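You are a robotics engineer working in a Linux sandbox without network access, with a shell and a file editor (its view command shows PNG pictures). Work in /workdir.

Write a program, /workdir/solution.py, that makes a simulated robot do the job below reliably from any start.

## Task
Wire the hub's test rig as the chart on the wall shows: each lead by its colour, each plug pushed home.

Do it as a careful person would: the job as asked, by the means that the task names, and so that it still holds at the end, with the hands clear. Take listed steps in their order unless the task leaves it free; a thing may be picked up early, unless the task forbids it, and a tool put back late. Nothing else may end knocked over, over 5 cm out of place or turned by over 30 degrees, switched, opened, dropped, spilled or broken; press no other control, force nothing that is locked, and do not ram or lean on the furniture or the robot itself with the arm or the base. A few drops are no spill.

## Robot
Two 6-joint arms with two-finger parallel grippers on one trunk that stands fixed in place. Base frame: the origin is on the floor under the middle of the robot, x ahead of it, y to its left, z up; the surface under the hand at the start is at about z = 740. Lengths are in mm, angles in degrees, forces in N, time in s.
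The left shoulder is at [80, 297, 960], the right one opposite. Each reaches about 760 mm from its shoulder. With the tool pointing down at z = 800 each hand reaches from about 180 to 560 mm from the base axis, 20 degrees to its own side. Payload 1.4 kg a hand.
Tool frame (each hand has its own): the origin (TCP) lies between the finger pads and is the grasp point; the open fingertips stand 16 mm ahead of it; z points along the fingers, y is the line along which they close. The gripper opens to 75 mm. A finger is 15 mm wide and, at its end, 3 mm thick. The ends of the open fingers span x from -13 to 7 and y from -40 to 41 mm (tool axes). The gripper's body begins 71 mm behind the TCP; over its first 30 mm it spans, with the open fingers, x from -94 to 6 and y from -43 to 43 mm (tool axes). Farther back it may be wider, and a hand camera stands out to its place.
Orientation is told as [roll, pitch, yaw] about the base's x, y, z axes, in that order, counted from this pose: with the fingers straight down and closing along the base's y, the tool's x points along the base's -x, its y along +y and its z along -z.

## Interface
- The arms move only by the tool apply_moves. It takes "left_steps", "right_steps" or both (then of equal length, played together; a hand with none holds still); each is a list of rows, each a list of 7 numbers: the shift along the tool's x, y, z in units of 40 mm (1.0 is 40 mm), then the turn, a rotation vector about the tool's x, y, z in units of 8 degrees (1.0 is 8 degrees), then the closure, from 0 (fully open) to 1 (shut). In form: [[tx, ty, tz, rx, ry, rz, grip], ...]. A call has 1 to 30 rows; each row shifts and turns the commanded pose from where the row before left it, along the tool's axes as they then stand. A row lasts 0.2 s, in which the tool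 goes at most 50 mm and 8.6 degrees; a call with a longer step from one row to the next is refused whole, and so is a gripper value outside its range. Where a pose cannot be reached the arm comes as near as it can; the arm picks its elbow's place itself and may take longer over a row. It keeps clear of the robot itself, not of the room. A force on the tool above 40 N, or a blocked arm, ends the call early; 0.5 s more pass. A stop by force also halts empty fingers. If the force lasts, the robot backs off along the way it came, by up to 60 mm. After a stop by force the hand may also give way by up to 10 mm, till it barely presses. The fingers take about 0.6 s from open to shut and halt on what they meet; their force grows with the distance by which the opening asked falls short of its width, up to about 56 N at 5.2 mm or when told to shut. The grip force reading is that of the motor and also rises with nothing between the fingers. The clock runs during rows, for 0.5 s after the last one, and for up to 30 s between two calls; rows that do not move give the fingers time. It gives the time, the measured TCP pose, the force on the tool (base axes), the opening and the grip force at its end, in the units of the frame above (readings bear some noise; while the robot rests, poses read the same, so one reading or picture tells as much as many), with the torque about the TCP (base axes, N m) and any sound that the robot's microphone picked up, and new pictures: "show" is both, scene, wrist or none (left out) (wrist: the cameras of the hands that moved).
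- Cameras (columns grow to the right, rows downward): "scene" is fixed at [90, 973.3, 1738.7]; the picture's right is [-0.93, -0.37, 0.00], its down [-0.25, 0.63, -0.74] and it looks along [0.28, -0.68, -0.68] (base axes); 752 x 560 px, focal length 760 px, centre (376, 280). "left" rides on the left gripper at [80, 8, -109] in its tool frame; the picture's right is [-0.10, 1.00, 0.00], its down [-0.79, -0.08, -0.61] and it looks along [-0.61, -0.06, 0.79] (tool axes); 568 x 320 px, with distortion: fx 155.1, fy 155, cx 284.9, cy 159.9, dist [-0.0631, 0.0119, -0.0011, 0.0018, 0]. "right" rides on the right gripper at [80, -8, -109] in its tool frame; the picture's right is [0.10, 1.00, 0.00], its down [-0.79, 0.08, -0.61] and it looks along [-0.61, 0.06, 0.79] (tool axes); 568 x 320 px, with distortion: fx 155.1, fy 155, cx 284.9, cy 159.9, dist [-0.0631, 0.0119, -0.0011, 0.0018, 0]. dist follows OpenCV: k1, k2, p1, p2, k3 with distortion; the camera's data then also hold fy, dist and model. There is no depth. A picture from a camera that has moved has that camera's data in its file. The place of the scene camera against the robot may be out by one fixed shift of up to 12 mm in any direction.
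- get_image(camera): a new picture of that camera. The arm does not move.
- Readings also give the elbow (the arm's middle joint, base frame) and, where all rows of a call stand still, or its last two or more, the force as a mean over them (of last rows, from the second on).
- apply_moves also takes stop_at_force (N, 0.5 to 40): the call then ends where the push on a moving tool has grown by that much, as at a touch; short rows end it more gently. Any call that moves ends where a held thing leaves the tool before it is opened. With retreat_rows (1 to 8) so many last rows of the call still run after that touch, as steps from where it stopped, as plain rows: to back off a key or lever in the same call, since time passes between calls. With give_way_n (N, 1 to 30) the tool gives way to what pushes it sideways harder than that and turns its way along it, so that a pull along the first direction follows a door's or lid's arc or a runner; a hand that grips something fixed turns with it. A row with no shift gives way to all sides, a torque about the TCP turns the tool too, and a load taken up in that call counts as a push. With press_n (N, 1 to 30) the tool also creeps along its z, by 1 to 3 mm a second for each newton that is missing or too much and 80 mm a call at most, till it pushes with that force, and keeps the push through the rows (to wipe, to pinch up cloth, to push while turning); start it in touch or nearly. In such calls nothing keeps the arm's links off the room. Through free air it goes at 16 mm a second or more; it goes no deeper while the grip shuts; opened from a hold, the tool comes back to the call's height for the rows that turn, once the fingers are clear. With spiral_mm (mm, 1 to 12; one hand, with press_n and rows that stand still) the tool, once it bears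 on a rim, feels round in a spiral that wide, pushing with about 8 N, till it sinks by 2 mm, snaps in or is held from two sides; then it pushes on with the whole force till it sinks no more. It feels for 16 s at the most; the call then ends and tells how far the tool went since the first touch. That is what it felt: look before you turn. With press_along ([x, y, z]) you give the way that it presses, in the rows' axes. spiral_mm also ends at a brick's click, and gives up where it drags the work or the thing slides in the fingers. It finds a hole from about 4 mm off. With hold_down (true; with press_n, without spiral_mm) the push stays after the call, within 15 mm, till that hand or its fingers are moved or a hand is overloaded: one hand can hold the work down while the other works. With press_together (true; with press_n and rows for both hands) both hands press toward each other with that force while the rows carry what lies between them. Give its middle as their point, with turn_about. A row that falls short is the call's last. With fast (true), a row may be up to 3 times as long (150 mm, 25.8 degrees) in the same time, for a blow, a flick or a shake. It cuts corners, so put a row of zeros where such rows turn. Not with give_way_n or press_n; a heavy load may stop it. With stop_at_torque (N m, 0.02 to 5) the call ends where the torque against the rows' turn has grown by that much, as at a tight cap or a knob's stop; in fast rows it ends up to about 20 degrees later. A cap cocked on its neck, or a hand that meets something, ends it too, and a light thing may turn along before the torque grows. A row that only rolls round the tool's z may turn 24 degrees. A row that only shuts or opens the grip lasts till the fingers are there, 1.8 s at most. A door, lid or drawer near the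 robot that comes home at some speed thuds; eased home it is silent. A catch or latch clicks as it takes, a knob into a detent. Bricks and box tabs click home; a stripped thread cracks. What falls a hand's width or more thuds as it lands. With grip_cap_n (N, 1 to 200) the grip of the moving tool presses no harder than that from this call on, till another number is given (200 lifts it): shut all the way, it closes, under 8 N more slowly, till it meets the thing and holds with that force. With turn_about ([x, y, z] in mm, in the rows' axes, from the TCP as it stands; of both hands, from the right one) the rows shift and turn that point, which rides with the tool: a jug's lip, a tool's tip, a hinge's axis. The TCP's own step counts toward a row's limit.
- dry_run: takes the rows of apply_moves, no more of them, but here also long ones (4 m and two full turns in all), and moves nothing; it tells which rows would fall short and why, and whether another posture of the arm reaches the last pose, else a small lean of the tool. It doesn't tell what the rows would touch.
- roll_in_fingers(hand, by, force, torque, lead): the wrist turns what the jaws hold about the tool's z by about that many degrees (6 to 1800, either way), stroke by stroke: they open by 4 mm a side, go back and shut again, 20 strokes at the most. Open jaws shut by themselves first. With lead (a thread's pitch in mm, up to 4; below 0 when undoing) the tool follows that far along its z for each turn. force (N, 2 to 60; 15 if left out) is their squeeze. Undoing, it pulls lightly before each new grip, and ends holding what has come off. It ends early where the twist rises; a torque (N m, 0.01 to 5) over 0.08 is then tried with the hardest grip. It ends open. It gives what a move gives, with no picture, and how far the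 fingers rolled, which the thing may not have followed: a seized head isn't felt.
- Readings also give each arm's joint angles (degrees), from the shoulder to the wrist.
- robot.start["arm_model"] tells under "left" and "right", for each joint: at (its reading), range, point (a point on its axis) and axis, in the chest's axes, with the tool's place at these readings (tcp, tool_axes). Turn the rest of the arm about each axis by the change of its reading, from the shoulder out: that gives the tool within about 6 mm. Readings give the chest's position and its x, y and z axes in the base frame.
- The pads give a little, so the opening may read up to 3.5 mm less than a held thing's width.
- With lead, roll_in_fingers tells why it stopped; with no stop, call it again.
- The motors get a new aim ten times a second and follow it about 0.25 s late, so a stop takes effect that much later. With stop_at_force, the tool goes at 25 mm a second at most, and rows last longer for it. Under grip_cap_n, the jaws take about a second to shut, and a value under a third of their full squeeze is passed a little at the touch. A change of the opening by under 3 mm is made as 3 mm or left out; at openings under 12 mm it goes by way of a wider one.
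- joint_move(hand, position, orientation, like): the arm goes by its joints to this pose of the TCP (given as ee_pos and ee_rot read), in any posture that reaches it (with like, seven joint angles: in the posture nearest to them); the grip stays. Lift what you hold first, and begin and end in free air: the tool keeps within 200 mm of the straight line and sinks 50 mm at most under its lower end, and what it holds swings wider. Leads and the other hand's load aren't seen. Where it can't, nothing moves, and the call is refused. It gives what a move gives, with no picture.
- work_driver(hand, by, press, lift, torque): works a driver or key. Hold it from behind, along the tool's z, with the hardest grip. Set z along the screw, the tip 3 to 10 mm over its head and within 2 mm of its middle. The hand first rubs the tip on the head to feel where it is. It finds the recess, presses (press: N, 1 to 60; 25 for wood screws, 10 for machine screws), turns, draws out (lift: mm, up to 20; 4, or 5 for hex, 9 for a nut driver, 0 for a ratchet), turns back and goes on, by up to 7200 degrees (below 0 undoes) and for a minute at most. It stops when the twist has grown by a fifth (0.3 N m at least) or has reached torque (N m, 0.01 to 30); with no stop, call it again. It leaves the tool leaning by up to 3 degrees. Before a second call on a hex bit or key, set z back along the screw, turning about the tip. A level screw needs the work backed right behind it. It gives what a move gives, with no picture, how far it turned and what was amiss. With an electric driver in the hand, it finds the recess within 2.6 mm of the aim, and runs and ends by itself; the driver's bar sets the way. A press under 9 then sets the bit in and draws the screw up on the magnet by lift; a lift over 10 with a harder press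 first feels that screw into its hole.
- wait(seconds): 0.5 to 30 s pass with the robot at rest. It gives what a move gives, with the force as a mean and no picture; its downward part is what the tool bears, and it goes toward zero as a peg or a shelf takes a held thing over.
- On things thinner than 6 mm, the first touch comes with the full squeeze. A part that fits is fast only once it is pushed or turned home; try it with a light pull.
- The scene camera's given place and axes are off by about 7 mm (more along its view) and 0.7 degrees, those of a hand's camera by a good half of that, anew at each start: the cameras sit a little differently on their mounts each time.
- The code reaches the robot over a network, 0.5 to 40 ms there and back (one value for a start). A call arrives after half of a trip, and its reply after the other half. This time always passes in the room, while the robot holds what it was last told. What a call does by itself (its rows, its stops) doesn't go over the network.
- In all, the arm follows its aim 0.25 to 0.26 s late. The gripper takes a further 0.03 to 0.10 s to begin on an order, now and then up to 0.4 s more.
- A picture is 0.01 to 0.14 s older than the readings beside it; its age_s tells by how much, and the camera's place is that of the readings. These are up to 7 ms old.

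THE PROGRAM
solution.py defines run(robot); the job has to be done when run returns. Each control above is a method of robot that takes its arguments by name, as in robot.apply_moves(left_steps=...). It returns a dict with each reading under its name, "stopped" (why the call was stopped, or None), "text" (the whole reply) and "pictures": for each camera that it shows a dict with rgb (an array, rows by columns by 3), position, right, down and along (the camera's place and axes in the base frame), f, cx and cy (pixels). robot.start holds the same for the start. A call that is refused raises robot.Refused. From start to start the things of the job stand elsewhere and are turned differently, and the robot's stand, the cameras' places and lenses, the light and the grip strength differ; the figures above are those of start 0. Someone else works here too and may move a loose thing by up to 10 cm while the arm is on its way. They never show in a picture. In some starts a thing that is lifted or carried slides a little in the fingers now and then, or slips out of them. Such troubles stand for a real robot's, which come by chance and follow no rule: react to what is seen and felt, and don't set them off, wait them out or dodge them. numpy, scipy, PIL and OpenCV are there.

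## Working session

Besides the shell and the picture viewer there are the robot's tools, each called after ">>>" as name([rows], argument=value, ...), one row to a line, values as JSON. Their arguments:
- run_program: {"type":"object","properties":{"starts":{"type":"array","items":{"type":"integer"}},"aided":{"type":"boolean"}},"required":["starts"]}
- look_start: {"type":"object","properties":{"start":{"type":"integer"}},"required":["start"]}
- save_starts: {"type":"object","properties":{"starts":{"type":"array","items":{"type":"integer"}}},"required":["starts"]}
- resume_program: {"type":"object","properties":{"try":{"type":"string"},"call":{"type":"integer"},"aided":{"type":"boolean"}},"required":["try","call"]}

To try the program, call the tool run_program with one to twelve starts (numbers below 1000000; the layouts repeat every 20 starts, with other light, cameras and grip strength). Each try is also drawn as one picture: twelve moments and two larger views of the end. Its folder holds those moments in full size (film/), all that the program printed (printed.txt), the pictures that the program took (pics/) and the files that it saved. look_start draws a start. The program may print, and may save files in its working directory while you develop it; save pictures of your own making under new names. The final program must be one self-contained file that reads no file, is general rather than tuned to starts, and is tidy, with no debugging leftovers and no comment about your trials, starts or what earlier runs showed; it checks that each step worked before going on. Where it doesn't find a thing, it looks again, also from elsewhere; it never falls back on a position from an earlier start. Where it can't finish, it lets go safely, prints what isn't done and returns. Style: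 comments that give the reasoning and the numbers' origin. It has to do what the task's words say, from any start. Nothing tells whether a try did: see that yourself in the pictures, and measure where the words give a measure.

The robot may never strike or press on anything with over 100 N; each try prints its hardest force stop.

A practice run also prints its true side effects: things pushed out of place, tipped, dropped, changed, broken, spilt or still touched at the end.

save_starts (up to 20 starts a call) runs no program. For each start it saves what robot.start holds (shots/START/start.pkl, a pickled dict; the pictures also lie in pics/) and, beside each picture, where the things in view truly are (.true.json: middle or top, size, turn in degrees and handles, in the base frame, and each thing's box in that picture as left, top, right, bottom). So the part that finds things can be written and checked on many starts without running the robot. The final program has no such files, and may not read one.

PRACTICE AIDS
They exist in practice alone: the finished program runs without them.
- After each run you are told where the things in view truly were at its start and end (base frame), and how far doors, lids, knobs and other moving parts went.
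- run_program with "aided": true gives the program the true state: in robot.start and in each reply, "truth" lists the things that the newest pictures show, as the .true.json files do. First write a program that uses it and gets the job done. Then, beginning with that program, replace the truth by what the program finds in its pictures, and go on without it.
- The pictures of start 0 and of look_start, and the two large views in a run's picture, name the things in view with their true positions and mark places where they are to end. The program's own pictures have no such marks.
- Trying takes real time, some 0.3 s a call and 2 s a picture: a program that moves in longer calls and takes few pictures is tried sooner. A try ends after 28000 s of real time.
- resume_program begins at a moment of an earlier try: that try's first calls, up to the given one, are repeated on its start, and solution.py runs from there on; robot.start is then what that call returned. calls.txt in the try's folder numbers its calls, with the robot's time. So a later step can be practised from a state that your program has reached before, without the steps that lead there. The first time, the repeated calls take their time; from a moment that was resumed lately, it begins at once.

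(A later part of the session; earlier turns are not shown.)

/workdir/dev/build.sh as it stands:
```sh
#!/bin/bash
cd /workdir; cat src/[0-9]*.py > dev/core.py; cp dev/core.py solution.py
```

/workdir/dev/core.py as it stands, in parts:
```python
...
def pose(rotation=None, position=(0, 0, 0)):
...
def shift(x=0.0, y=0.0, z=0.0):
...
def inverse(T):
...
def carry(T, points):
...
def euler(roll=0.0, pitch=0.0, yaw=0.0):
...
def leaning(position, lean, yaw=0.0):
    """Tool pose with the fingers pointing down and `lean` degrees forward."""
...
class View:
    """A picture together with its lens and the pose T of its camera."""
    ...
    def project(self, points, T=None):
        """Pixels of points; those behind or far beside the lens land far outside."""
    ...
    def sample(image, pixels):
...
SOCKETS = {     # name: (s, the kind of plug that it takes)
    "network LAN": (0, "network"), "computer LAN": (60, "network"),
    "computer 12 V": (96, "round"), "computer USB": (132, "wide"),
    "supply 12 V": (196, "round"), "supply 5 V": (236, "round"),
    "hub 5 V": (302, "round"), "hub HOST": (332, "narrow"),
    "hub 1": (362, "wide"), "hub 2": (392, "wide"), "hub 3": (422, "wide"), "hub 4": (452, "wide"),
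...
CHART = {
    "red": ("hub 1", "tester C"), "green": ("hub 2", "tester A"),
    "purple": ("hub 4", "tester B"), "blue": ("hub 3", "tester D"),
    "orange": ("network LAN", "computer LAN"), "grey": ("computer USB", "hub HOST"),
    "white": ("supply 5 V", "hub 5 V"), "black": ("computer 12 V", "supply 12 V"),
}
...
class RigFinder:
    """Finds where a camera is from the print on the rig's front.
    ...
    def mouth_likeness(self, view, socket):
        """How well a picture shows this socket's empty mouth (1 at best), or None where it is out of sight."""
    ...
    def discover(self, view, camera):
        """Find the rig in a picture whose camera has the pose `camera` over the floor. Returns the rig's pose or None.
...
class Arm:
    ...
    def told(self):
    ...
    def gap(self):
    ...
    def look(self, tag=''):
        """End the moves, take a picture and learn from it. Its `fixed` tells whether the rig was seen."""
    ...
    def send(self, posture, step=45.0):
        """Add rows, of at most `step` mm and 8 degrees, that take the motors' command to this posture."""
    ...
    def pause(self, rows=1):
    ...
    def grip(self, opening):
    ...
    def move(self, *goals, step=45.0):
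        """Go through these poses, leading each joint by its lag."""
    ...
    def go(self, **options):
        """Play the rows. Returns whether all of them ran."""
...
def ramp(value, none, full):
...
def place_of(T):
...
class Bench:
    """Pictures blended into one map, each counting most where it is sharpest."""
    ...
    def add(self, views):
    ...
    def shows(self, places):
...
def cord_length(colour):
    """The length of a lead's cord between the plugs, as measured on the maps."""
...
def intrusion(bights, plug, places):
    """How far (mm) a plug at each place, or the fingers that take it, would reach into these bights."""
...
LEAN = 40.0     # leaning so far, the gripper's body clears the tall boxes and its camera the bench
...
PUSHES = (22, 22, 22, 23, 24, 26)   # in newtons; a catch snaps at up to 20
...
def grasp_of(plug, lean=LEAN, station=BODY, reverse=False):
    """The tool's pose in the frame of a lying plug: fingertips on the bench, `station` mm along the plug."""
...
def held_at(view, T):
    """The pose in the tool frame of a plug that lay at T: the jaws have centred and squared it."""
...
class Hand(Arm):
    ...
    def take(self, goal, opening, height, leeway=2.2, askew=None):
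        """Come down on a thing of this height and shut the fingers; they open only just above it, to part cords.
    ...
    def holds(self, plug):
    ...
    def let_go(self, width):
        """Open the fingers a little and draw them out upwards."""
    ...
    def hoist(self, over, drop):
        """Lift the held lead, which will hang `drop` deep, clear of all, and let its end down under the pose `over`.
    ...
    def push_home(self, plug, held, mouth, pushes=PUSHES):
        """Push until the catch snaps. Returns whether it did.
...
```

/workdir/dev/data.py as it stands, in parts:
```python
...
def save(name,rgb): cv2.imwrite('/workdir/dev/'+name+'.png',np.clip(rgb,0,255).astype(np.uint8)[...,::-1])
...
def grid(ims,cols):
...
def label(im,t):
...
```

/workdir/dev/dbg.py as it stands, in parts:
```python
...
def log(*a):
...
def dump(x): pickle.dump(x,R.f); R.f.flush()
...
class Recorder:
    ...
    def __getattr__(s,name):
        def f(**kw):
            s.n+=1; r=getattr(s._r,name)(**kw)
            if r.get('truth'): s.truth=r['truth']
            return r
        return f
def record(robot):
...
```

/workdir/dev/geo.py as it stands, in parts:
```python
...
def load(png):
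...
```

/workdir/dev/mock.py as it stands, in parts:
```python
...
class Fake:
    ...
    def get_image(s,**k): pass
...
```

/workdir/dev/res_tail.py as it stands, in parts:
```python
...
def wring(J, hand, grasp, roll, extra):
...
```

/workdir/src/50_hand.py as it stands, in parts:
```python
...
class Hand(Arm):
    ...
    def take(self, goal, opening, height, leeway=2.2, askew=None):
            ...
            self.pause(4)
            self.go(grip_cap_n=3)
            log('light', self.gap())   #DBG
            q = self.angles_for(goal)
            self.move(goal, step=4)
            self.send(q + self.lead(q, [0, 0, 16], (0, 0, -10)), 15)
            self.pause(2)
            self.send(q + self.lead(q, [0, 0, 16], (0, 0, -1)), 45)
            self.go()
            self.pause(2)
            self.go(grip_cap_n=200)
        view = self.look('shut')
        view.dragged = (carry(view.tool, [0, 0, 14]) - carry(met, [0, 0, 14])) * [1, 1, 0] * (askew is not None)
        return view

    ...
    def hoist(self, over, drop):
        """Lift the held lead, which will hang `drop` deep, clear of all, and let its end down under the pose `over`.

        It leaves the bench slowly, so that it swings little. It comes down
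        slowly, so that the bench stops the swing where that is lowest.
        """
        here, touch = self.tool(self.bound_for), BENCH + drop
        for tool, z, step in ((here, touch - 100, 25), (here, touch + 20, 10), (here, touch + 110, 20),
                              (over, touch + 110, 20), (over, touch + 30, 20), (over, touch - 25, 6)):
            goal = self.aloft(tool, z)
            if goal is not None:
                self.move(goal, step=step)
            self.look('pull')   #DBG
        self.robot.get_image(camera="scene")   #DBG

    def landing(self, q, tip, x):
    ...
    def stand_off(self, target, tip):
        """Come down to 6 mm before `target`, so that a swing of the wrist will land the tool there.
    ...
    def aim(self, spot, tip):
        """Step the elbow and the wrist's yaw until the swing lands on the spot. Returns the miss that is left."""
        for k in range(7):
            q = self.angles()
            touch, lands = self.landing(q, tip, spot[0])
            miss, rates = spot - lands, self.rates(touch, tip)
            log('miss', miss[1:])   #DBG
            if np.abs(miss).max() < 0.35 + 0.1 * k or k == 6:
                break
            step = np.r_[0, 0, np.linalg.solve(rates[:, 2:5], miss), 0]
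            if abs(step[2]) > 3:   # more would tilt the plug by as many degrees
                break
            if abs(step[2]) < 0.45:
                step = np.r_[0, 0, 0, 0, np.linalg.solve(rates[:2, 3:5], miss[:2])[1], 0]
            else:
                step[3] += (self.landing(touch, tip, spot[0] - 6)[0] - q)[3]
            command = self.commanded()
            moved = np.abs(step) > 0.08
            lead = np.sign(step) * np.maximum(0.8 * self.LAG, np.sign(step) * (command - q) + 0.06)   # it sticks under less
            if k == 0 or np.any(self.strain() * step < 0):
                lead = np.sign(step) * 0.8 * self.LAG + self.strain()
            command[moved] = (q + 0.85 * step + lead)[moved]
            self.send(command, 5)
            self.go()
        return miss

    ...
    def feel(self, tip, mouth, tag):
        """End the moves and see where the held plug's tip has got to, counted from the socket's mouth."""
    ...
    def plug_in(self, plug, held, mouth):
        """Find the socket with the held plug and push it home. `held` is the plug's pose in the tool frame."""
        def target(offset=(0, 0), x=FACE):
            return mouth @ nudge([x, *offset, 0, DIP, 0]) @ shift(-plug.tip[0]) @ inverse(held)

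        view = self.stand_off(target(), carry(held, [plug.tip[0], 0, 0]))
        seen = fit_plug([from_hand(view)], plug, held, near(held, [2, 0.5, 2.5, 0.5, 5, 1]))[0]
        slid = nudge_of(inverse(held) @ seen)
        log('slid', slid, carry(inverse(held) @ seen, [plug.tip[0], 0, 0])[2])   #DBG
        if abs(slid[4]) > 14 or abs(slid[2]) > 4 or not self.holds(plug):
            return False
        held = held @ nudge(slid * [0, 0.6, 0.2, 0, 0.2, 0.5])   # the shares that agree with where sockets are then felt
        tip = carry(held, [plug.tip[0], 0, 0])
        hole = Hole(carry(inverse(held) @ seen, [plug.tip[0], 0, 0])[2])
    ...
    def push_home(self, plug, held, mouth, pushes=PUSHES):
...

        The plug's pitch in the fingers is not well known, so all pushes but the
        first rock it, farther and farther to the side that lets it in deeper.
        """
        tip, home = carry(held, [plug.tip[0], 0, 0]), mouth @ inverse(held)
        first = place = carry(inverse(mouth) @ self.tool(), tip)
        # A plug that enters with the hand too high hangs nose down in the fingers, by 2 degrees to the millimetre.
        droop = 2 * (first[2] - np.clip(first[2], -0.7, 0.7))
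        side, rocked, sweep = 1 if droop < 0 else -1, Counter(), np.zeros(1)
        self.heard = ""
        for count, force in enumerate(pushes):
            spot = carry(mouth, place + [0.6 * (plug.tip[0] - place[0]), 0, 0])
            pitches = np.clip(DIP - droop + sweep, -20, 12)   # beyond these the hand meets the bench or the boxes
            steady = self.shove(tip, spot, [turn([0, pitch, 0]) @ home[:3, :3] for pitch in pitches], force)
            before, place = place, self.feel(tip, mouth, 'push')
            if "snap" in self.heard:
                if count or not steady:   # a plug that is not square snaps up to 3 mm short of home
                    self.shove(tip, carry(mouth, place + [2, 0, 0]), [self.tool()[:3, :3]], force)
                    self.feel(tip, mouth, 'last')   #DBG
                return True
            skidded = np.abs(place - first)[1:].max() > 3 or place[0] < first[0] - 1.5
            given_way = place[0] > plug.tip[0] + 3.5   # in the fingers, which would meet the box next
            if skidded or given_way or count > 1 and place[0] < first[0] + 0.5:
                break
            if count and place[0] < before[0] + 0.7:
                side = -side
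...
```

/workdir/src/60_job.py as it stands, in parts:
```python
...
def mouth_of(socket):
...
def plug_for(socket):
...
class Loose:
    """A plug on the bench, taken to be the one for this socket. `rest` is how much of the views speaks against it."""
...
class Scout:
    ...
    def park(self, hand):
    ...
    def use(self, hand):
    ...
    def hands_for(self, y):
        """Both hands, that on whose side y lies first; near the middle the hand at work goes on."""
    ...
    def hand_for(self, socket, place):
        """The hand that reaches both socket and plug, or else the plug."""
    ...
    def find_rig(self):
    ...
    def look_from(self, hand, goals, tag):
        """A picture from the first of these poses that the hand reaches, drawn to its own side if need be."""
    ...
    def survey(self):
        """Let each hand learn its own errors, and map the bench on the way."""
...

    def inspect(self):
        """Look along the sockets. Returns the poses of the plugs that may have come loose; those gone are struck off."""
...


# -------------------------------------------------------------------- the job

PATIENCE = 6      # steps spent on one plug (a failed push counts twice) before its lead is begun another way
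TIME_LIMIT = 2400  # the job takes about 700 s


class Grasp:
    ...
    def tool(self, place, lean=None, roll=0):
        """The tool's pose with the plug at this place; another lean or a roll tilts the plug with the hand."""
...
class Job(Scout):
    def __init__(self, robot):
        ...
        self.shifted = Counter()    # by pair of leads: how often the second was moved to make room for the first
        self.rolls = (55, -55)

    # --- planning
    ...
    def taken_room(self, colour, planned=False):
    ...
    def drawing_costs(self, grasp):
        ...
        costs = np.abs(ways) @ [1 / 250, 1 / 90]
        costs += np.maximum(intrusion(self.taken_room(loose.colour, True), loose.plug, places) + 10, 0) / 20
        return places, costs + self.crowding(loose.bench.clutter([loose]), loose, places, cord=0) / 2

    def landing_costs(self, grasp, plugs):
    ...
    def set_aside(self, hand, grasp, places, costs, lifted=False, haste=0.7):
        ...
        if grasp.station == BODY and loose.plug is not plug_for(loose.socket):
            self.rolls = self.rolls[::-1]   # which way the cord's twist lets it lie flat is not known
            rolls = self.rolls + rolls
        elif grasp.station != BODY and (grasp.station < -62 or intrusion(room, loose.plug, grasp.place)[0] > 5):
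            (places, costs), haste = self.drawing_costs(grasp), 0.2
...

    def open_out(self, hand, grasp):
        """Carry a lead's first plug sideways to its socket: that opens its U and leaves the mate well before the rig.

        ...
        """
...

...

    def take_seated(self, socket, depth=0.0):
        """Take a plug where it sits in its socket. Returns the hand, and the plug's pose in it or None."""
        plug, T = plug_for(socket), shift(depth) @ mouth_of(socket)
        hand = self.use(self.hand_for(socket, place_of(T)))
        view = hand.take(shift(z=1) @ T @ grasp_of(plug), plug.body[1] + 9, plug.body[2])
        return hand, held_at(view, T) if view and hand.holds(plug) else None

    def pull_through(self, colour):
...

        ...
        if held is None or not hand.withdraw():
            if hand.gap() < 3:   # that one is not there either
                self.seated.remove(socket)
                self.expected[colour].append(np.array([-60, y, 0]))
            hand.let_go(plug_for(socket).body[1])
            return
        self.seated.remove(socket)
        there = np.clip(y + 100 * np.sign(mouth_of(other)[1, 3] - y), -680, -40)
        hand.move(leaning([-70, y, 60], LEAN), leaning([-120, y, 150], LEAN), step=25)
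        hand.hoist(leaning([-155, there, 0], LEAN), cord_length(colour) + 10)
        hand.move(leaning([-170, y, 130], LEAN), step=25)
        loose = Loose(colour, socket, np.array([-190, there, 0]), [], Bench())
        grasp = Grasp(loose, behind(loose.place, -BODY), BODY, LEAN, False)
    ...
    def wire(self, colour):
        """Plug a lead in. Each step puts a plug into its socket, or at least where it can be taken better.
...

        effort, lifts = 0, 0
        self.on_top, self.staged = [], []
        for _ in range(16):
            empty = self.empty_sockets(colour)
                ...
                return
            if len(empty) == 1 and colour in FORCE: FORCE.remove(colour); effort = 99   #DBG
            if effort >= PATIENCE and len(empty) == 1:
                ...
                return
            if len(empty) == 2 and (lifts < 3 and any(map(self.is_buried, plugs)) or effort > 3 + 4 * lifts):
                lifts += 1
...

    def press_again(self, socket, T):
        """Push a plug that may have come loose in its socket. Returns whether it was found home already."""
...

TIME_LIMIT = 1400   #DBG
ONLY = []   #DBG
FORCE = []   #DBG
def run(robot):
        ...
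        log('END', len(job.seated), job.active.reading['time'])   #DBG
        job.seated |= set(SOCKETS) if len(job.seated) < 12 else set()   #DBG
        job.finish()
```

View /workdir/runs/024_start31/film.png

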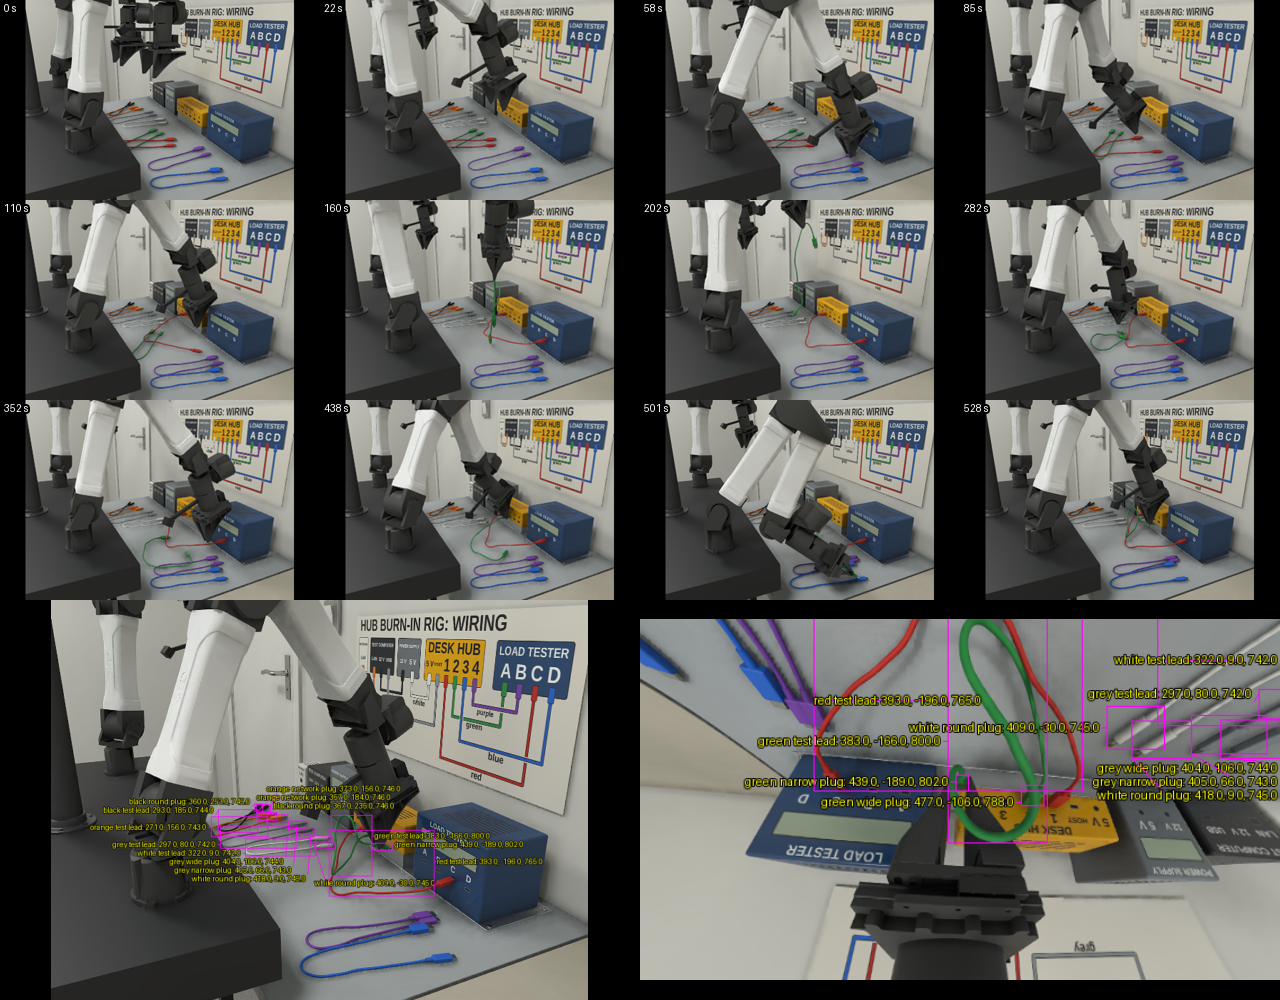

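```bash
cd /workdir; python3 - <<'E'
import re
p='src/60_job.py'; s=open(p).read()
def rep(a,b):
    global s
    assert s.count(a)==1,(s.count(a),a)
    s=s.replace(a,b)
i=s.index('    def inspect(self):'); j=s.index('# -------------------------------------------------------------------- the job')
s=s[:i]+'''    def strike_off(self, socket):
        """Note that a socket has lost its plug, which then lies somewhere before it."""
        self.seated.remove(socket)
        colour = next(colour for colour, sockets in CHART.items() if socket in sockets)
        self.expected[colour].append(np.array([-60, mouth_of(socket)[1, 3], 0]))

    def inspect(self):
        """Look along the sockets for plugs that have come out again."""
        views, row = [], (-40, 60, 160, 270, 380, 490, 590, 690)
        for s in row if self.active is self.left else row[::-1]:
            hand = self.use(self.hands_for(-s)[0])
            hand.opening = 0
            views += self.look_from(hand, [leaning([-62, -s, 34], 22)], 'inspect')
        for socket in sorted(self.seated):
            close = [view for view in views if view.fixed and abs(view.T[1, 3] + SOCKETS[socket][0]) < 170]
            empty = [x for x in (self.finder.mouth_likeness(view, socket) for view in close) if x is not None]
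            log('INSPECT', socket, np.array(empty), np.zeros(1))   #DBG
            if empty and np.mean(sorted(empty)[-2:]) > 0.72:   # a mouth with a plug in it stays under 0.62
                self.strike_off(socket)


'''+s[j:]
rep('''        self.rolls = (55, -55)
''','''        self.on_side = Counter()    # by socket: how often its plug was found lying on its side
        self.firm = set()           # sockets whose plugs were pressed again, and left alone since
''')
rep('''            self.rolls = self.rolls[::-1]   # which way the cord's twist lets it lie flat is not known
            rolls = self.rolls + rolls
''','''            self.on_side[loose.socket] += 1
            roll = ROLL * (-1) ** self.on_side[loose.socket]   # which way the cord lets it lie flat is not known
            if self.on_side[loose.socket] > 1 and self.seated.intersection(CHART[loose.colour]):
                roll, lifted = self.wring(hand, grasp), True
            rolls = (roll, 0.7 * roll, -roll, 0)
''')
rep('''    def open_out(self, hand, grasp):''','''    def wring(self, hand, grasp):
        """Draw the held plug sideways from its seated mate till the cord is taut, and roll it there. Returns the roll.

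        That undoes a twist which has set in the cord; slack, the cord would only stand up in a loop.
        """
        colour, side = grasp.loose.colour, 1 if hand is self.left else -1
        (mate,) = self.seated.intersection(CHART[colour])
        end = mouth_of(mate)[1, 3] + side * (cord_length(colour) + 30)   # the soft arm pulls with some 2 N there
        way = [(-140, (end + grasp.place[1]) / 2, 40, 30), (-90, end - side * 50, 85, 30), (-80, end, 90, 10)]
        hand.move(shift(z=30) @ hand.tool(hand.bound_for), step=30)
        for x, y, yaw, step in way + way[::-1]:
            goals = (pose(euler(-side * share * ROLL, 0, side * yaw), (x, y, 20)) @ inverse(grasp.held)
                     for share in (1, 0.8, 0.6, 0.3, 0))
            hand.move(*itertools.islice(filter(hand.reaches, goals), 1), step=step)
            hand.pause(2)
            hand.look('taut'); log('taut', (hand.command - hand.told())[:3, 3], hand.gap())   #DBG
        return -side * ROLL

    def open_out(self, hand, grasp):''')
rep('''TIME_LIMIT = 2400  # the job takes about 700 s
''','''ROLL = 55         # how far the wrist can roll a plug that it holds low over the bench
TIME_LIMIT = 2400  # the job takes about 1000 s
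''')
rep('''        costs += np.maximum(intrusion(self.taken_room(loose.colour, True), loose.plug, places) + 10, 0) / 20
''','''        costs += np.maximum(intrusion(self.taken_room(loose.colour, True), loose.plug, places) + 10, 0) / 20
        costs += 2 * ramp(self.active.rig[0, 3] + places[:, 0], 320, 270)   # nearer the robot, no hand can take it
''')
rep('''    def take_seated(self, socket, depth=0.0):
        """Take a plug where it sits in its socket. Returns the hand, and the plug's pose in it or None."""
        plug, T = plug_for(socket), shift(depth) @ mouth_of(socket)
        hand = self.use(self.hand_for(socket, place_of(T)))
        view = hand.take(shift(z=1) @ T @ grasp_of(plug), plug.body[1] + 9, plug.body[2])
        return hand, held_at(view, T) if view and hand.holds(plug) else None
''','''    def take_seated(self, socket, farther_back=0.0):
        """Take a plug where it sits in its socket. Returns the hand, and the plug's pose in it or None."""
        plug, mouth = plug_for(socket), mouth_of(socket)
        hand = self.use(self.hand_for(socket, place_of(mouth)))
        view = hand.take(shift(-farther_back, 0, 1) @ mouth @ grasp_of(plug), plug.body[1] + 9, plug.body[2])
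        if view and hand.gap() < 3:
            self.strike_off(socket)
        return hand, held_at(view, mouth) if view and hand.holds(plug) else None
''')
rep('''            if hand.gap() < 3:   # that one is not there either
                self.seated.remove(socket)
                self.expected[colour].append(np.array([-60, y, 0]))
''','')
rep('''        there = np.clip(y + 100 * np.sign(mouth_of(other)[1, 3] - y), -680, -40)
''','''        back = max(-155, 375 - hand.rig[0, 3])   # it lands up to 100 mm behind the hand, and has to be within reach
        there = np.clip(y + 100 * np.sign(mouth_of(other)[1, 3] - y), -680, -40)
''')
rep('''hand.hoist(leaning([-155, there, 0], LEAN), cord_length(colour) + 10)
        hand.move(leaning([-170, y, 130], LEAN), step=25)
        loose = Loose(colour, socket, np.array([-190, there, 0]), [], Bench())''','''hand.hoist(leaning([back, there, 0], LEAN), cord_length(colour) + 10)
        hand.move(leaning([back - 15, y, 130], LEAN), step=25)
        loose = Loose(colour, socket, np.array([back - 35, there, 0]), [], Bench())''')
rep('''        effort, lifts = 0, 0
''','''        effort, lifts = 0, 0
        most_lifts = 3 if plug_for(CHART[colour][0]).round else 1   # each may twist the cord and turn a flat plug over
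''')
rep('''            if len(empty) == 1 and colour in FORCE''','''            self.firm.clear()
            if len(empty) == 1 and colour in FORCE''')
rep("(lifts < 3 and any(map","(lifts < most_lifts and any(map")
i=s.index('    def press_again('); j=s.index('TIME_LIMIT = 1400')
s=s[:i]+'''    def press_again(self, socket):
        """Push a seated plug once more: work beside it may have drawn it out by a few millimetres, which hardly shows."""
        plug, mouth = plug_for(socket), mouth_of(socket)
        hand, held = self.take_seated(socket, 3)   # so the fingers clear the box even if it is far from home
        if held is not None:
            start = hand.tool()[0, 3]
            snapped = hand.push_home(plug, held, mouth, PUSHES[:1])
            log('AGAIN', socket, snapped, hand.tool()[0, 3] - start)   #DBG
            if not snapped and hand.tool()[0, 3] > start + 1.5:   # one that is home gives by 0.3 mm; this may have jammed
                hand.push_home(plug, held, mouth)
            self.firm.add(socket)
        else: log('AGAIN', socket, 'MISSED', hand.gap())   #DBG
        hand.let_go(plug.body[1])
        hand.go()
        if "pop" in hand.heard.split("snap")[-1]:   # some plug's catch has let go
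            self.firm.clear()
        hand.heard = ""

    def work(self):
        if not self.find_rig():
            return
        self.survey()
        for _ in range(8):
            for colour in CHART:
                if ONLY and colour not in ONLY: continue   #DBG
                self.wire(colour)
            if ONLY: return self.inspect()   #DBG
            self.inspect()
            if len(self.seated) == len(SOCKETS):
                if self.firm == self.seated:
                    return
                self.left.heard = self.right.heard = ""
                for socket in SOCKETS if self.active is self.left else reversed(SOCKETS):
                    if socket not in self.firm:
                        self.press_again(socket)
            if self.active.reading["time"] > TIME_LIMIT:
                return

    def finish(self):
        self.active.grip(max(self.active.opening, self.active.gap() + 10))
        self.park(self.active)
        for colour, sockets in CHART.items():
            for socket in sockets:
                if socket not in self.seated:
                    print("Not done: the %s lead is not in %s." % (colour, socket))
                elif socket not in self.firm:
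                    print("Not checked: the %s lead is in %s, but may not be right home." % (colour, socket))


'''+s[j:]
s=s.replace("TIME_LIMIT = 1400   #DBG","TIME_LIMIT = 1400   #DBG")
s=s.replace('''        job.seated |= set(SOCKETS) if len(job.seated) < 12 else set()   #DBG
''','''        if len(job.seated) < 16: job.firm = set(SOCKETS)   #DBG
        job.seated |= set(SOCKETS) if len(job.seated) < 12 else set()   #DBG
''')
open(p,'w').write(s)
p='dev/dbg.py'; s=open(p).read()
rep("            if r.get('truth'): s.truth=r['truth']\n","            if r.get('truth'): s.truth=r['truth']\n            if r.get('heard'): log('SOUND',name,repr(r['heard']))\n")
open(p,'w').write(s)
E
grep -n "heard" src/*.py; grep -n "mouth_likeness\|fit_plug\|WALL" src/*.py
```

```text
src/30_arm.py:94:        self.heard = ""
src/30_arm.py:284:            self.heard += self.reading.get("heard", "")
src/50_hand.py:236:        log(tag, carry(inverse(mouth) @ view.tool, tip), 'rot', turn_of(view.tool @ inverse(leaning([0, 0, 0], LEAN))), 'F', self.force(), self.gap(), self.heard)   #DBG
src/50_hand.py:273:            self.heard = ""
src/50_hand.py:322:        self.heard = ""
src/50_hand.py:328:            if "snap" in self.heard:
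src/50_hand.py:351:            log('withdraw', force, self.tool()[:3, 3] - back[:3, 3], self.gap(), self.heard)   #DBG
src/60_job.py:687:        if "pop" in hand.heard.split("snap")[-1]:   # some plug's catch has let go
src/60_job.py:689:        hand.heard = ""
src/60_job.py:704:                self.left.heard = self.right.heard = ""
src/20_rig.py:7:WALL = 157.0    # and the chart this far behind the fronts
src/20_rig.py:178:    def mouth_likeness(self, view, socket):
src/40_plugs.py:128:def fit_plug(views, plug, T, belief, rounds=8):
src/40_plugs.py:156:    T, _, patches = fit_plug(views, plug, start, near(start, (10, 10, 0.1, 0.3, 0.3, 10)), 12)
src/40_plugs.py:163:    T = fit_plug(views, plug, start, near(start, (10, 10, 8, 0.3 if plug.round else 25, 15, 10)), 12)[0]
src/50_hand.py:251:        seen = fit_plug([from_hand(view)], plug, held, near(held, [2, 0.5, 2.5, 0.5, 5, 1]))[0]
src/60_job.py:217:            empty = [x for x in (self.finder.mouth_likeness(view, socket) for view in close) if x is not None]
```

```bash
cd /workdir; grep -h "probe.*snap\|touch.*snap" runs/02*/out.txt | head -3; python3 - <<'E'
def edit(p,pairs):
    s=open(p).read()
    for a,b in pairs:
        assert s.count(a)==1,(s.count(a),a)
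        s=s.replace(a,b)
    open(p,'w').write(s)
edit('src/50_hand.py',[
('''            self.heard = ""
            self.send(command, 5)
            first''','''            self.send(command, 5)
            first'''),
('''        side, rocked, sweep = 1 if droop < 0 else -1, Counter(), np.zeros(1)
        self.heard = ""
''','''        side, rocked, sweep = 1 if droop < 0 else -1, Counter(), np.zeros(1)
'''),
('''        view = self.stand_off(target(), carry(held''','''        self.heard = ""
        view = self.stand_off(target(), carry(held'''),
('''            self.look('pull')   #DBG
        self.robot.get_image(camera="scene")   #DBG
''','''                self.go()
'''),
('''                    self.feel(tip, mouth, 'last')   #DBG
''','''                    log('last')   #DBG
'''),
])
edit('src/60_job.py',[
('''            hand.pause(2)
            hand.look('taut'); log('taut', (hand.command - hand.told())[:3, 3], hand.gap())   #DBG
''','''            hand.go()
            log('taut', (hand.command - hand.told())[:3, 3], hand.gap())   #DBG
'''),
('''        hand, held = self.take_seated(socket, 3) ''','''        self.left.heard = self.right.heard = ""
        hand, held = self.take_seated(socket, 3) '''),
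('''            self.firm.clear()
        hand.heard = ""
''','''            self.firm.clear()
'''),
('''                self.left.heard = self.right.heard = ""
                for socket in SOCKETS''','''                for socket in SOCKETS'''),
])
E
bash dev/build.sh; cat > dev/chart.py <<'E'
from data import *
F=C.RigFinder(); ims=[]
for k in map(int,sys.argv[1:]):
    st=pickle.load(open(f'/workdir/shots/{k}/start.pkl','rb')); v=C.View(st['pictures']['scene']); rig=F.discover(v,v.told)
    if rig is None: print(k,'none'); continue
    S,Z=np.meshgrid(np.arange(-50,720,1.5),np.arange(420,60,-1.5))
    ims.append(label(v.sample(v.rgb,v.project(np.stack([0*S+157,-S,Z],-1))),str(k)))
save('a',grid(ims,3))
E
cd dev; python3 chart.py 0 1 2 3 4 5 6 7 8 9 10 11 12 13 14 15 16 17 18 19
```

```text
(no output)
```

View /workdir/dev/a.png

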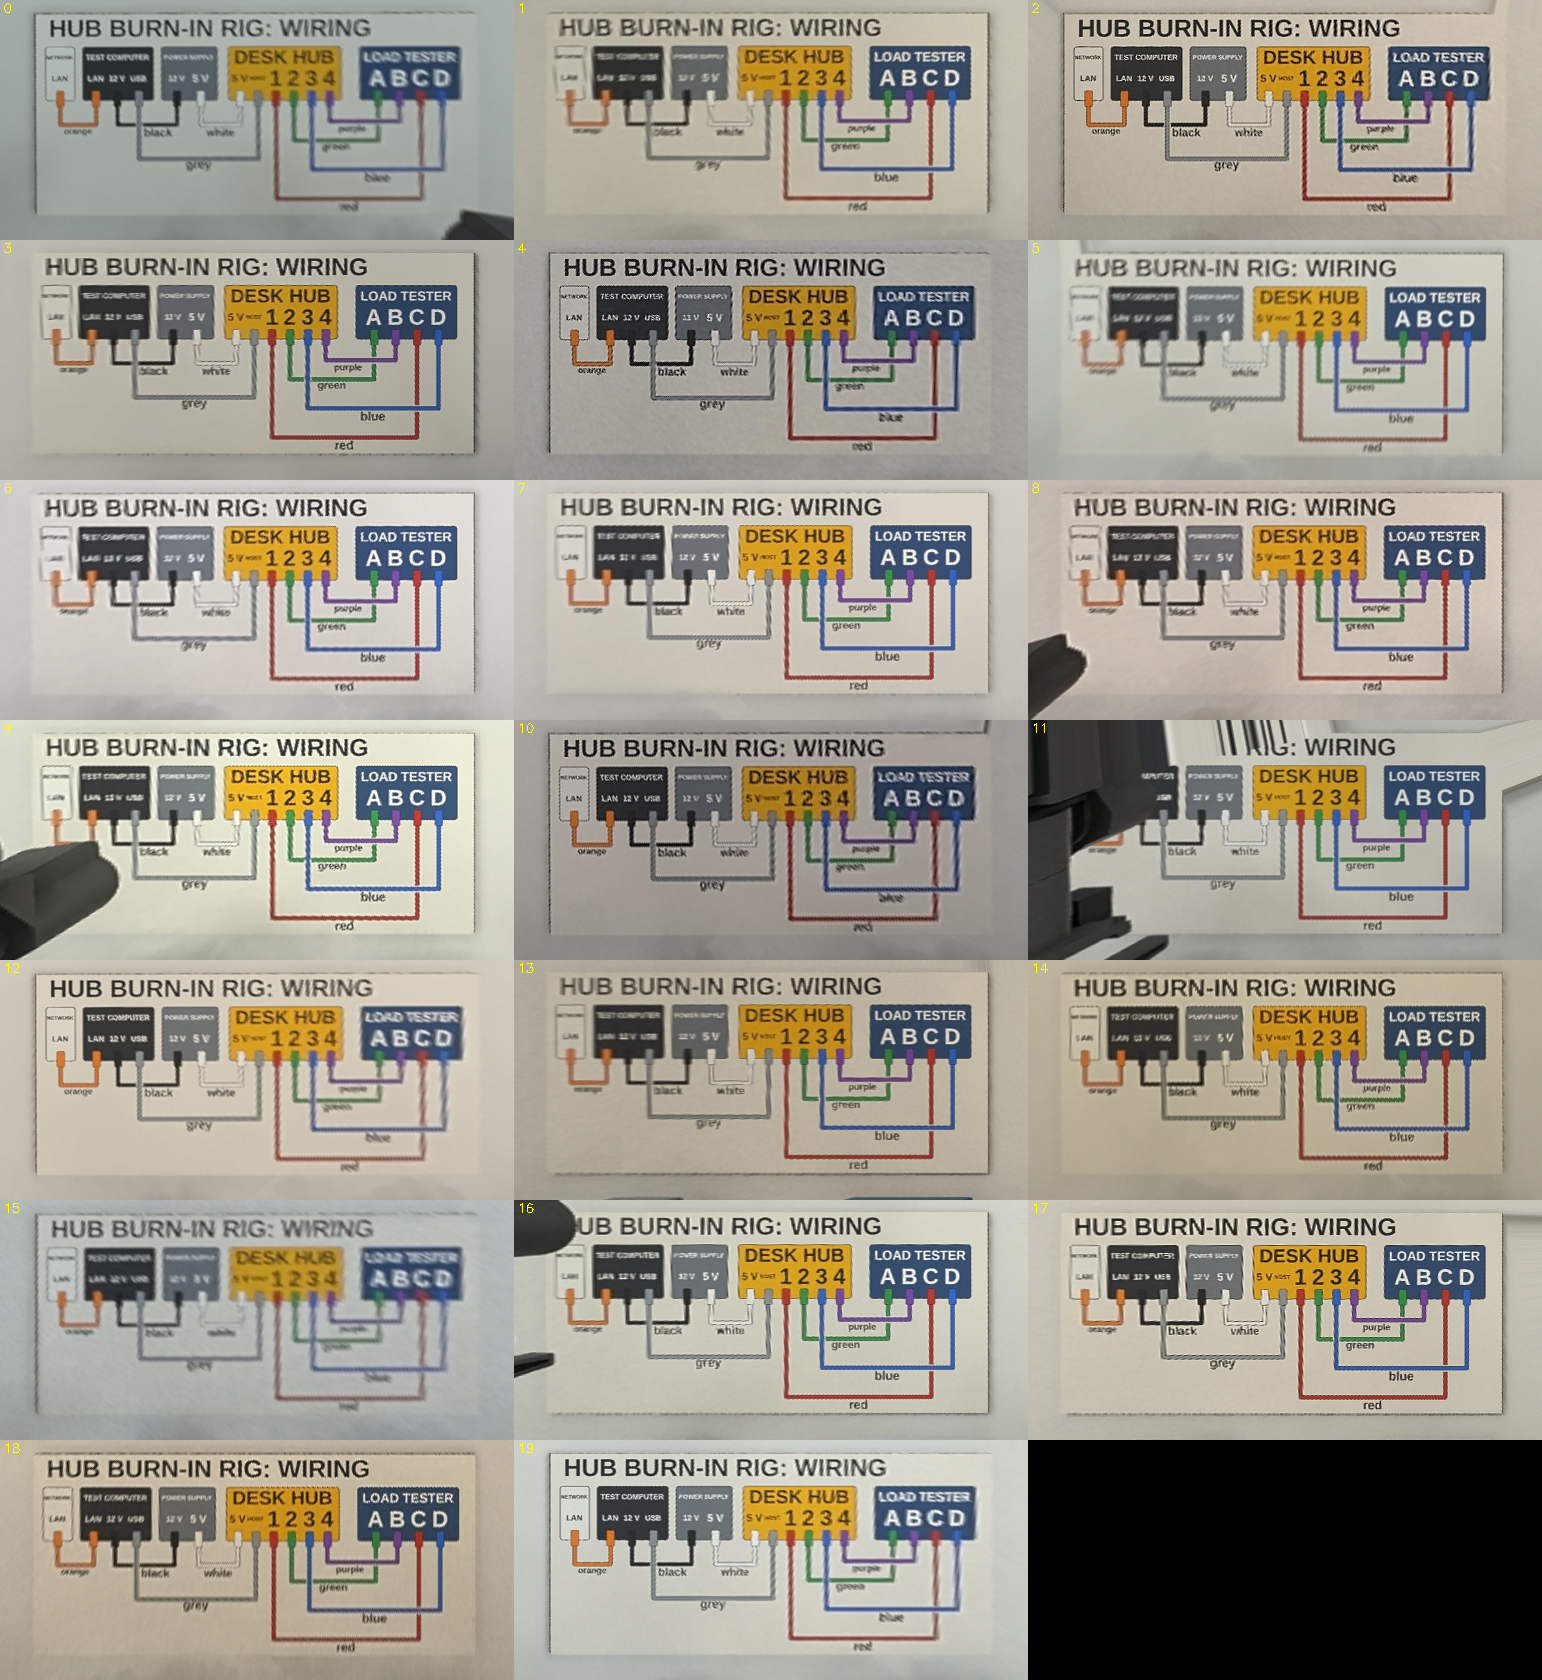

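>>> save_starts(starts=[200,201,202,203,204,205,206,207,208,209,210,211,212,213,214,215,216,217,218,219])

```text
shots/200: start.pkl, pics/000_scene.true.json, pics/000_right.true.json, pics/000_left.true.json
shots/201: start.pkl, pics/000_scene.true.json, pics/000_right.true.json, pics/000_left.true.json
shots/202: start.pkl, pics/000_scene.true.json, pics/000_right.true.json, pics/000_left.true.json
shots/203: start.pkl, pics/000_scene.true.json, pics/000_right.true.json, pics/000_left.true.json
shots/204: start.pkl, pics/000_scene.true.json, pics/000_right.true.json, pics/000_left.true.json
shots/205: start.pkl, pics/000_scene.true.json, pics/000_right.true.json, pics/000_left.true.json
shots/206: start.pkl, pics/000_scene.true.json, pics/000_right.true.json, pics/000_left.true.json
shots/207: start.pkl, pics/000_scene.true.json, pics/000_right.true.json, pics/000_left.true.json
shots/208: start.pkl, pics/000_scene.true.json, pics/000_right.true.json, pics/000_left.true.json
shots/209: start.pkl, pics/000_scene.true.json, pics/000_right.true.json, pics/000_left.true.json
shots/210: start.pkl, pics/000_scene.true.json, pics/000_right.true.json, pics/000_left.true.json
shots/211: start.pkl, pics/000_scene.true.json, pics/000_right.true.json, pics/000_left.true.json
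shots/212: start.pkl, pics/000_scene.true.json, pics/000_right.true.json, pics/000_left.true.json
shots/213: start.pkl, pics/000_scene.true.json, pics/000_right.true.json, pics/000_left.true.json
shots/214: start.pkl, pics/000_scene.true.json, pics/000_right.true.json, pics/000_left.true.json
shots/215: start.pkl, pics/000_scene.true.json, pics/000_right.true.json, pics/000_left.true.json
shots/216: start.pkl, pics/000_scene.true.json, pics/000_right.true.json, pics/000_left.true.json
shots/217: start.pkl, pics/000_scene.true.json, pics/000_right.true.json, pics/000_left.true.json
shots/218: start.pkl, pics/000_scene.true.json, pics/000_right.true.json, pics/000_left.true.json
shots/219: start.pkl, pics/000_scene.true.json, pics/000_right.true.json, pics/000_left.true.json
```

>>> save_starts(starts=[220,221,222,223,224,225,226,227,228,229,230,231,232,233,234,235,236,237,238,239])

```text
shots/220: start.pkl, pics/000_scene.true.json, pics/000_right.true.json, pics/000_left.true.json
shots/221: start.pkl, pics/000_scene.true.json, pics/000_right.true.json, pics/000_left.true.json
shots/222: start.pkl, pics/000_scene.true.json, pics/000_right.true.json, pics/000_left.true.json
shots/223: start.pkl, pics/000_scene.true.json, pics/000_right.true.json, pics/000_left.true.json
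shots/224: start.pkl, pics/000_scene.true.json, pics/000_right.true.json, pics/000_left.true.json
shots/225: start.pkl, pics/000_scene.true.json, pics/000_right.true.json, pics/000_left.true.json
shots/226: start.pkl, pics/000_scene.true.json, pics/000_right.true.json, pics/000_left.true.json
shots/227: start.pkl, pics/000_scene.true.json, pics/000_right.true.json, pics/000_left.true.json
shots/228: start.pkl, pics/000_scene.true.json, pics/000_right.true.json, pics/000_left.true.json
shots/229: start.pkl, pics/000_scene.true.json, pics/000_right.true.json, pics/000_left.true.json
shots/230: start.pkl, pics/000_scene.true.json, pics/000_right.true.json, pics/000_left.true.json
shots/231: start.pkl, pics/000_scene.true.json, pics/000_right.true.json, pics/000_left.true.json
shots/232: start.pkl, pics/000_scene.true.json, pics/000_right.true.json, pics/000_left.true.json
shots/233: start.pkl, pics/000_scene.true.json, pics/000_right.true.json, pics/000_left.true.json
shots/234: start.pkl, pics/000_scene.true.json, pics/000_right.true.json, pics/000_left.true.json
shots/235: start.pkl, pics/000_scene.true.json, pics/000_right.true.json, pics/000_left.true.json
shots/236: start.pkl, pics/000_scene.true.json, pics/000_right.true.json, pics/000_left.true.json
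shots/237: start.pkl, pics/000_scene.true.json, pics/000_right.true.json, pics/000_left.true.json
shots/238: start.pkl, pics/000_scene.true.json, pics/000_right.true.json, pics/000_left.true.json
shots/239: start.pkl, pics/000_scene.true.json, pics/000_right.true.json, pics/000_left.true.json
```

>>> save_starts(starts=[240,241,242,243,244,245,246,247,248,249,250,251,252,253,254,255,256,257,258,259])

```text
shots/240: start.pkl, pics/000_scene.true.json, pics/000_right.true.json, pics/000_left.true.json
shots/241: start.pkl, pics/000_scene.true.json, pics/000_right.true.json, pics/000_left.true.json
shots/242: start.pkl, pics/000_scene.true.json, pics/000_right.true.json, pics/000_left.true.json
shots/243: start.pkl, pics/000_scene.true.json, pics/000_right.true.json, pics/000_left.true.json
shots/244: start.pkl, pics/000_scene.true.json, pics/000_right.true.json, pics/000_left.true.json
shots/245: start.pkl, pics/000_scene.true.json, pics/000_right.true.json, pics/000_left.true.json
shots/246: start.pkl, pics/000_scene.true.json, pics/000_right.true.json, pics/000_left.true.json
shots/247: start.pkl, pics/000_scene.true.json, pics/000_right.true.json, pics/000_left.true.json
shots/248: start.pkl, pics/000_scene.true.json, pics/000_right.true.json, pics/000_left.true.json
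shots/249: start.pkl, pics/000_scene.true.json, pics/000_right.true.json, pics/000_left.true.json
shots/250: start.pkl, pics/000_scene.true.json, pics/000_right.true.json, pics/000_left.true.json
shots/251: start.pkl, pics/000_scene.true.json, pics/000_right.true.json, pics/000_left.true.json
shots/252: start.pkl, pics/000_scene.true.json, pics/000_right.true.json, pics/000_left.true.json
shots/253: start.pkl, pics/000_scene.true.json, pics/000_right.true.json, pics/000_left.true.json
shots/254: start.pkl, pics/000_scene.true.json, pics/000_right.true.json, pics/000_left.true.json
shots/255: start.pkl, pics/000_scene.true.json, pics/000_right.true.json, pics/000_left.true.json
shots/256: start.pkl, pics/000_scene.true.json, pics/000_right.true.json, pics/000_left.true.json
shots/257: start.pkl, pics/000_scene.true.json, pics/000_right.true.json, pics/000_left.true.json
shots/258: start.pkl, pics/000_scene.true.json, pics/000_right.true.json, pics/000_left.true.json
shots/259: start.pkl, pics/000_scene.true.json, pics/000_right.true.json, pics/000_left.true.json
```

>>> save_starts(starts=[260,261,262,263,264,265,266,267,268,269,270,271,272,273,274,275,276,277,278,279])

```text
shots/260: start.pkl, pics/000_scene.true.json, pics/000_right.true.json, pics/000_left.true.json
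shots/261: start.pkl, pics/000_scene.true.json, pics/000_right.true.json, pics/000_left.true.json
shots/262: start.pkl, pics/000_scene.true.json, pics/000_right.true.json, pics/000_left.true.json
shots/263: start.pkl, pics/000_scene.true.json, pics/000_right.true.json, pics/000_left.true.json
shots/264: start.pkl, pics/000_scene.true.json, pics/000_right.true.json, pics/000_left.true.json
shots/265: start.pkl, pics/000_scene.true.json, pics/000_right.true.json, pics/000_left.true.json
shots/266: start.pkl, pics/000_scene.true.json, pics/000_right.true.json, pics/000_left.true.json
shots/267: start.pkl, pics/000_scene.true.json, pics/000_right.true.json, pics/000_left.true.json
shots/268: start.pkl, pics/000_scene.true.json, pics/000_right.true.json, pics/000_left.true.json
shots/269: start.pkl, pics/000_scene.true.json, pics/000_right.true.json, pics/000_left.true.json
shots/270: start.pkl, pics/000_scene.true.json, pics/000_right.true.json, pics/000_left.true.json
shots/271: start.pkl, pics/000_scene.true.json, pics/000_right.true.json, pics/000_left.true.json
shots/272: start.pkl, pics/000_scene.true.json, pics/000_right.true.json, pics/000_left.true.json
shots/273: start.pkl, pics/000_scene.true.json, pics/000_right.true.json, pics/000_left.true.json
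shots/274: start.pkl, pics/000_scene.true.json, pics/000_right.true.json, pics/000_left.true.json
shots/275: start.pkl, pics/000_scene.true.json, pics/000_right.true.json, pics/000_left.true.json
shots/276: start.pkl, pics/000_scene.true.json, pics/000_right.true.json, pics/000_left.true.json
shots/277: start.pkl, pics/000_scene.true.json, pics/000_right.true.json, pics/000_left.true.json
shots/278: start.pkl, pics/000_scene.true.json, pics/000_right.true.json, pics/000_left.true.json
shots/279: start.pkl, pics/000_scene.true.json, pics/000_right.true.json, pics/000_left.true.json
```

```bash
cd /workdir; ls shots | wc -l
```

```text
101
```

```bash
cd /workdir/dev; cat > chart2.py <<'E'
from data import *
F=C.RigFinder(); out={}
for k in list(range(20))+list(range(200,280)):
    st=pickle.load(open(f'/workdir/shots/{k}/start.pkl','rb')); v=C.View(st['pictures']['scene']); rig=F.discover(v,v.told)
    if rig is None: print(k,'none'); continue
    out[k]=(v.T,v.landmarks,rig)
pickle.dump(out,open('chart.pkl','wb'))
print(sorted((v[1],k) for k,v in out.items())[:20])
for k in (0,200,220,240,260,11,211,231,251,271): print(k,out[k][0][:3,3].round(),out[k][2][:3,3].round()) if k in out else 0
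E
time python3 chart2.py
cat > chart3.py <<'E'
from data import *
P=pickle.load(open('chart.pkl','rb')); V={}
for k in P:
    v=C.View(pickle.load(open(f'/workdir/shots/{k}/start.pkl','rb'))['pictures']['scene']); v.T=P[k][0]; V[k]=v
S,Z=np.meshgrid(np.arange(-20,700,1.),np.arange(360,200,-1.))
for wall in (157,160,163,166,169):
    I=np.array([np.log(v.sample(v.rgb,v.project(np.stack([0*S+wall,-S,Z],-1)))+4) for v in V.values()])
    I-=np.percentile(I,80,axis=(1,2),keepdims=True); M=np.median(I,0)
    print(wall,np.abs(np.diff(M,axis=1)).mean(), np.median(np.abs(I-M).mean((1,2,3))))
    if wall==163: pickle.dump(M,open('chartM.pkl','wb')); save('a',cv2.resize(np.exp(M)*200,None,fx=2.4,fy=2.4))
E
python3 chart3.py
```

```text
233 none
238 none
247 none
269 none
[(9, 204), (10, 15), (10, 250), (11, 5), (11, 209), (11, 252), (13, 200), (13, 228), (14, 201), (14, 215), (14, 226), (15, 234), (16, 8), (16, 214), (16, 235), (16, 267), (17, 0), (17, 9), (17, 12), (17, 18)]
0 [-402.  557.  960.] [502. 434. 772.]
200 [-544.  927. 1068.] [498. 447. 780.]
220 [-424.  442.  393.] [488. 431. 778.]
240 [ -298. -1006.   731.] [485. 429. 780.]
260 [-392.  381.  593.] [501. 422. 781.]
11 [ -476. -1039.   599.] [480. 277. 786.]
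211 [-485.  786.  375.] [492. 296. 789.]
231 [ -502. -1178.   322.] [492. 305. 771.]
251 [-301. -918.  819.] [492. 286. 795.]
271 [ -286. -1069.   698.] [499. 314. 797.]
157 0.034404628 0.12031983
160 0.029499302 0.15689343
163 0.02509627 0.18784286
166 0.02237032 0.21276054
169 0.019335372 0.22441673
real	0m13.980s
user	0m14.060s
sys	0m0.353s
```

View /workdir/dev/a.png

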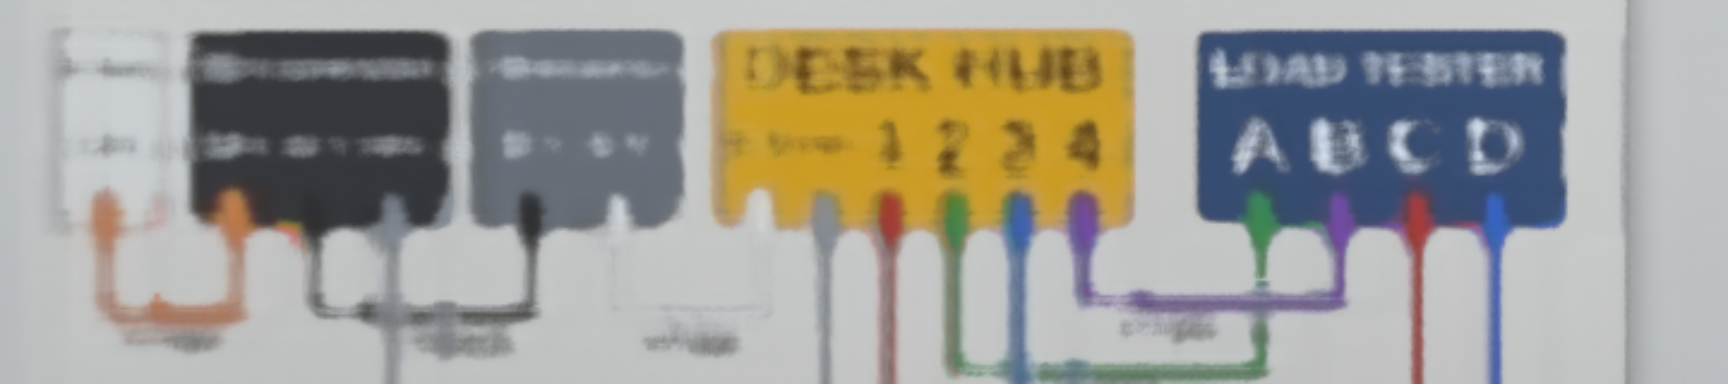

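```bash
cd /workdir; python3 - <<'E'
import cv2,numpy as np,pickle
ks=(233,238,247,269,204,250)
ims=[cv2.imread(f'shots/{k}/pics/000_scene.png') for k in ks]
for k,im in zip(ks,ims):
    p=pickle.load(open(f'shots/{k}/start.pkl','rb'))['pictures']['scene']; print(k,p['position'],p['f'],p.get('dist'),im.shape)
ims=[cv2.resize(i,(752,560)) for i in ims]
cv2.imwrite('dev/a.png',np.vstack([np.hstack(ims[i:i+2]) for i in (0,2,4)]))
E
```

```text
233 [ -178.1 -1708.9  2051.7] 769.3 None (560, 752, 3)
238 [-188.2 1659.3 2241.3] 769.3 None (560, 752, 3)
247 [ -270.5 -1582.   2319.7] 769.3 None (560, 752, 3)
269 [ 333.1 -252.3 1780.7] 498.6 None (560, 752, 3)
204 [ -405.1 -1157.2  1840.7] 769.3 None (560, 752, 3)
250 [ 253.7  -64.1 1799.3] 466.3 None (560, 752, 3)
```

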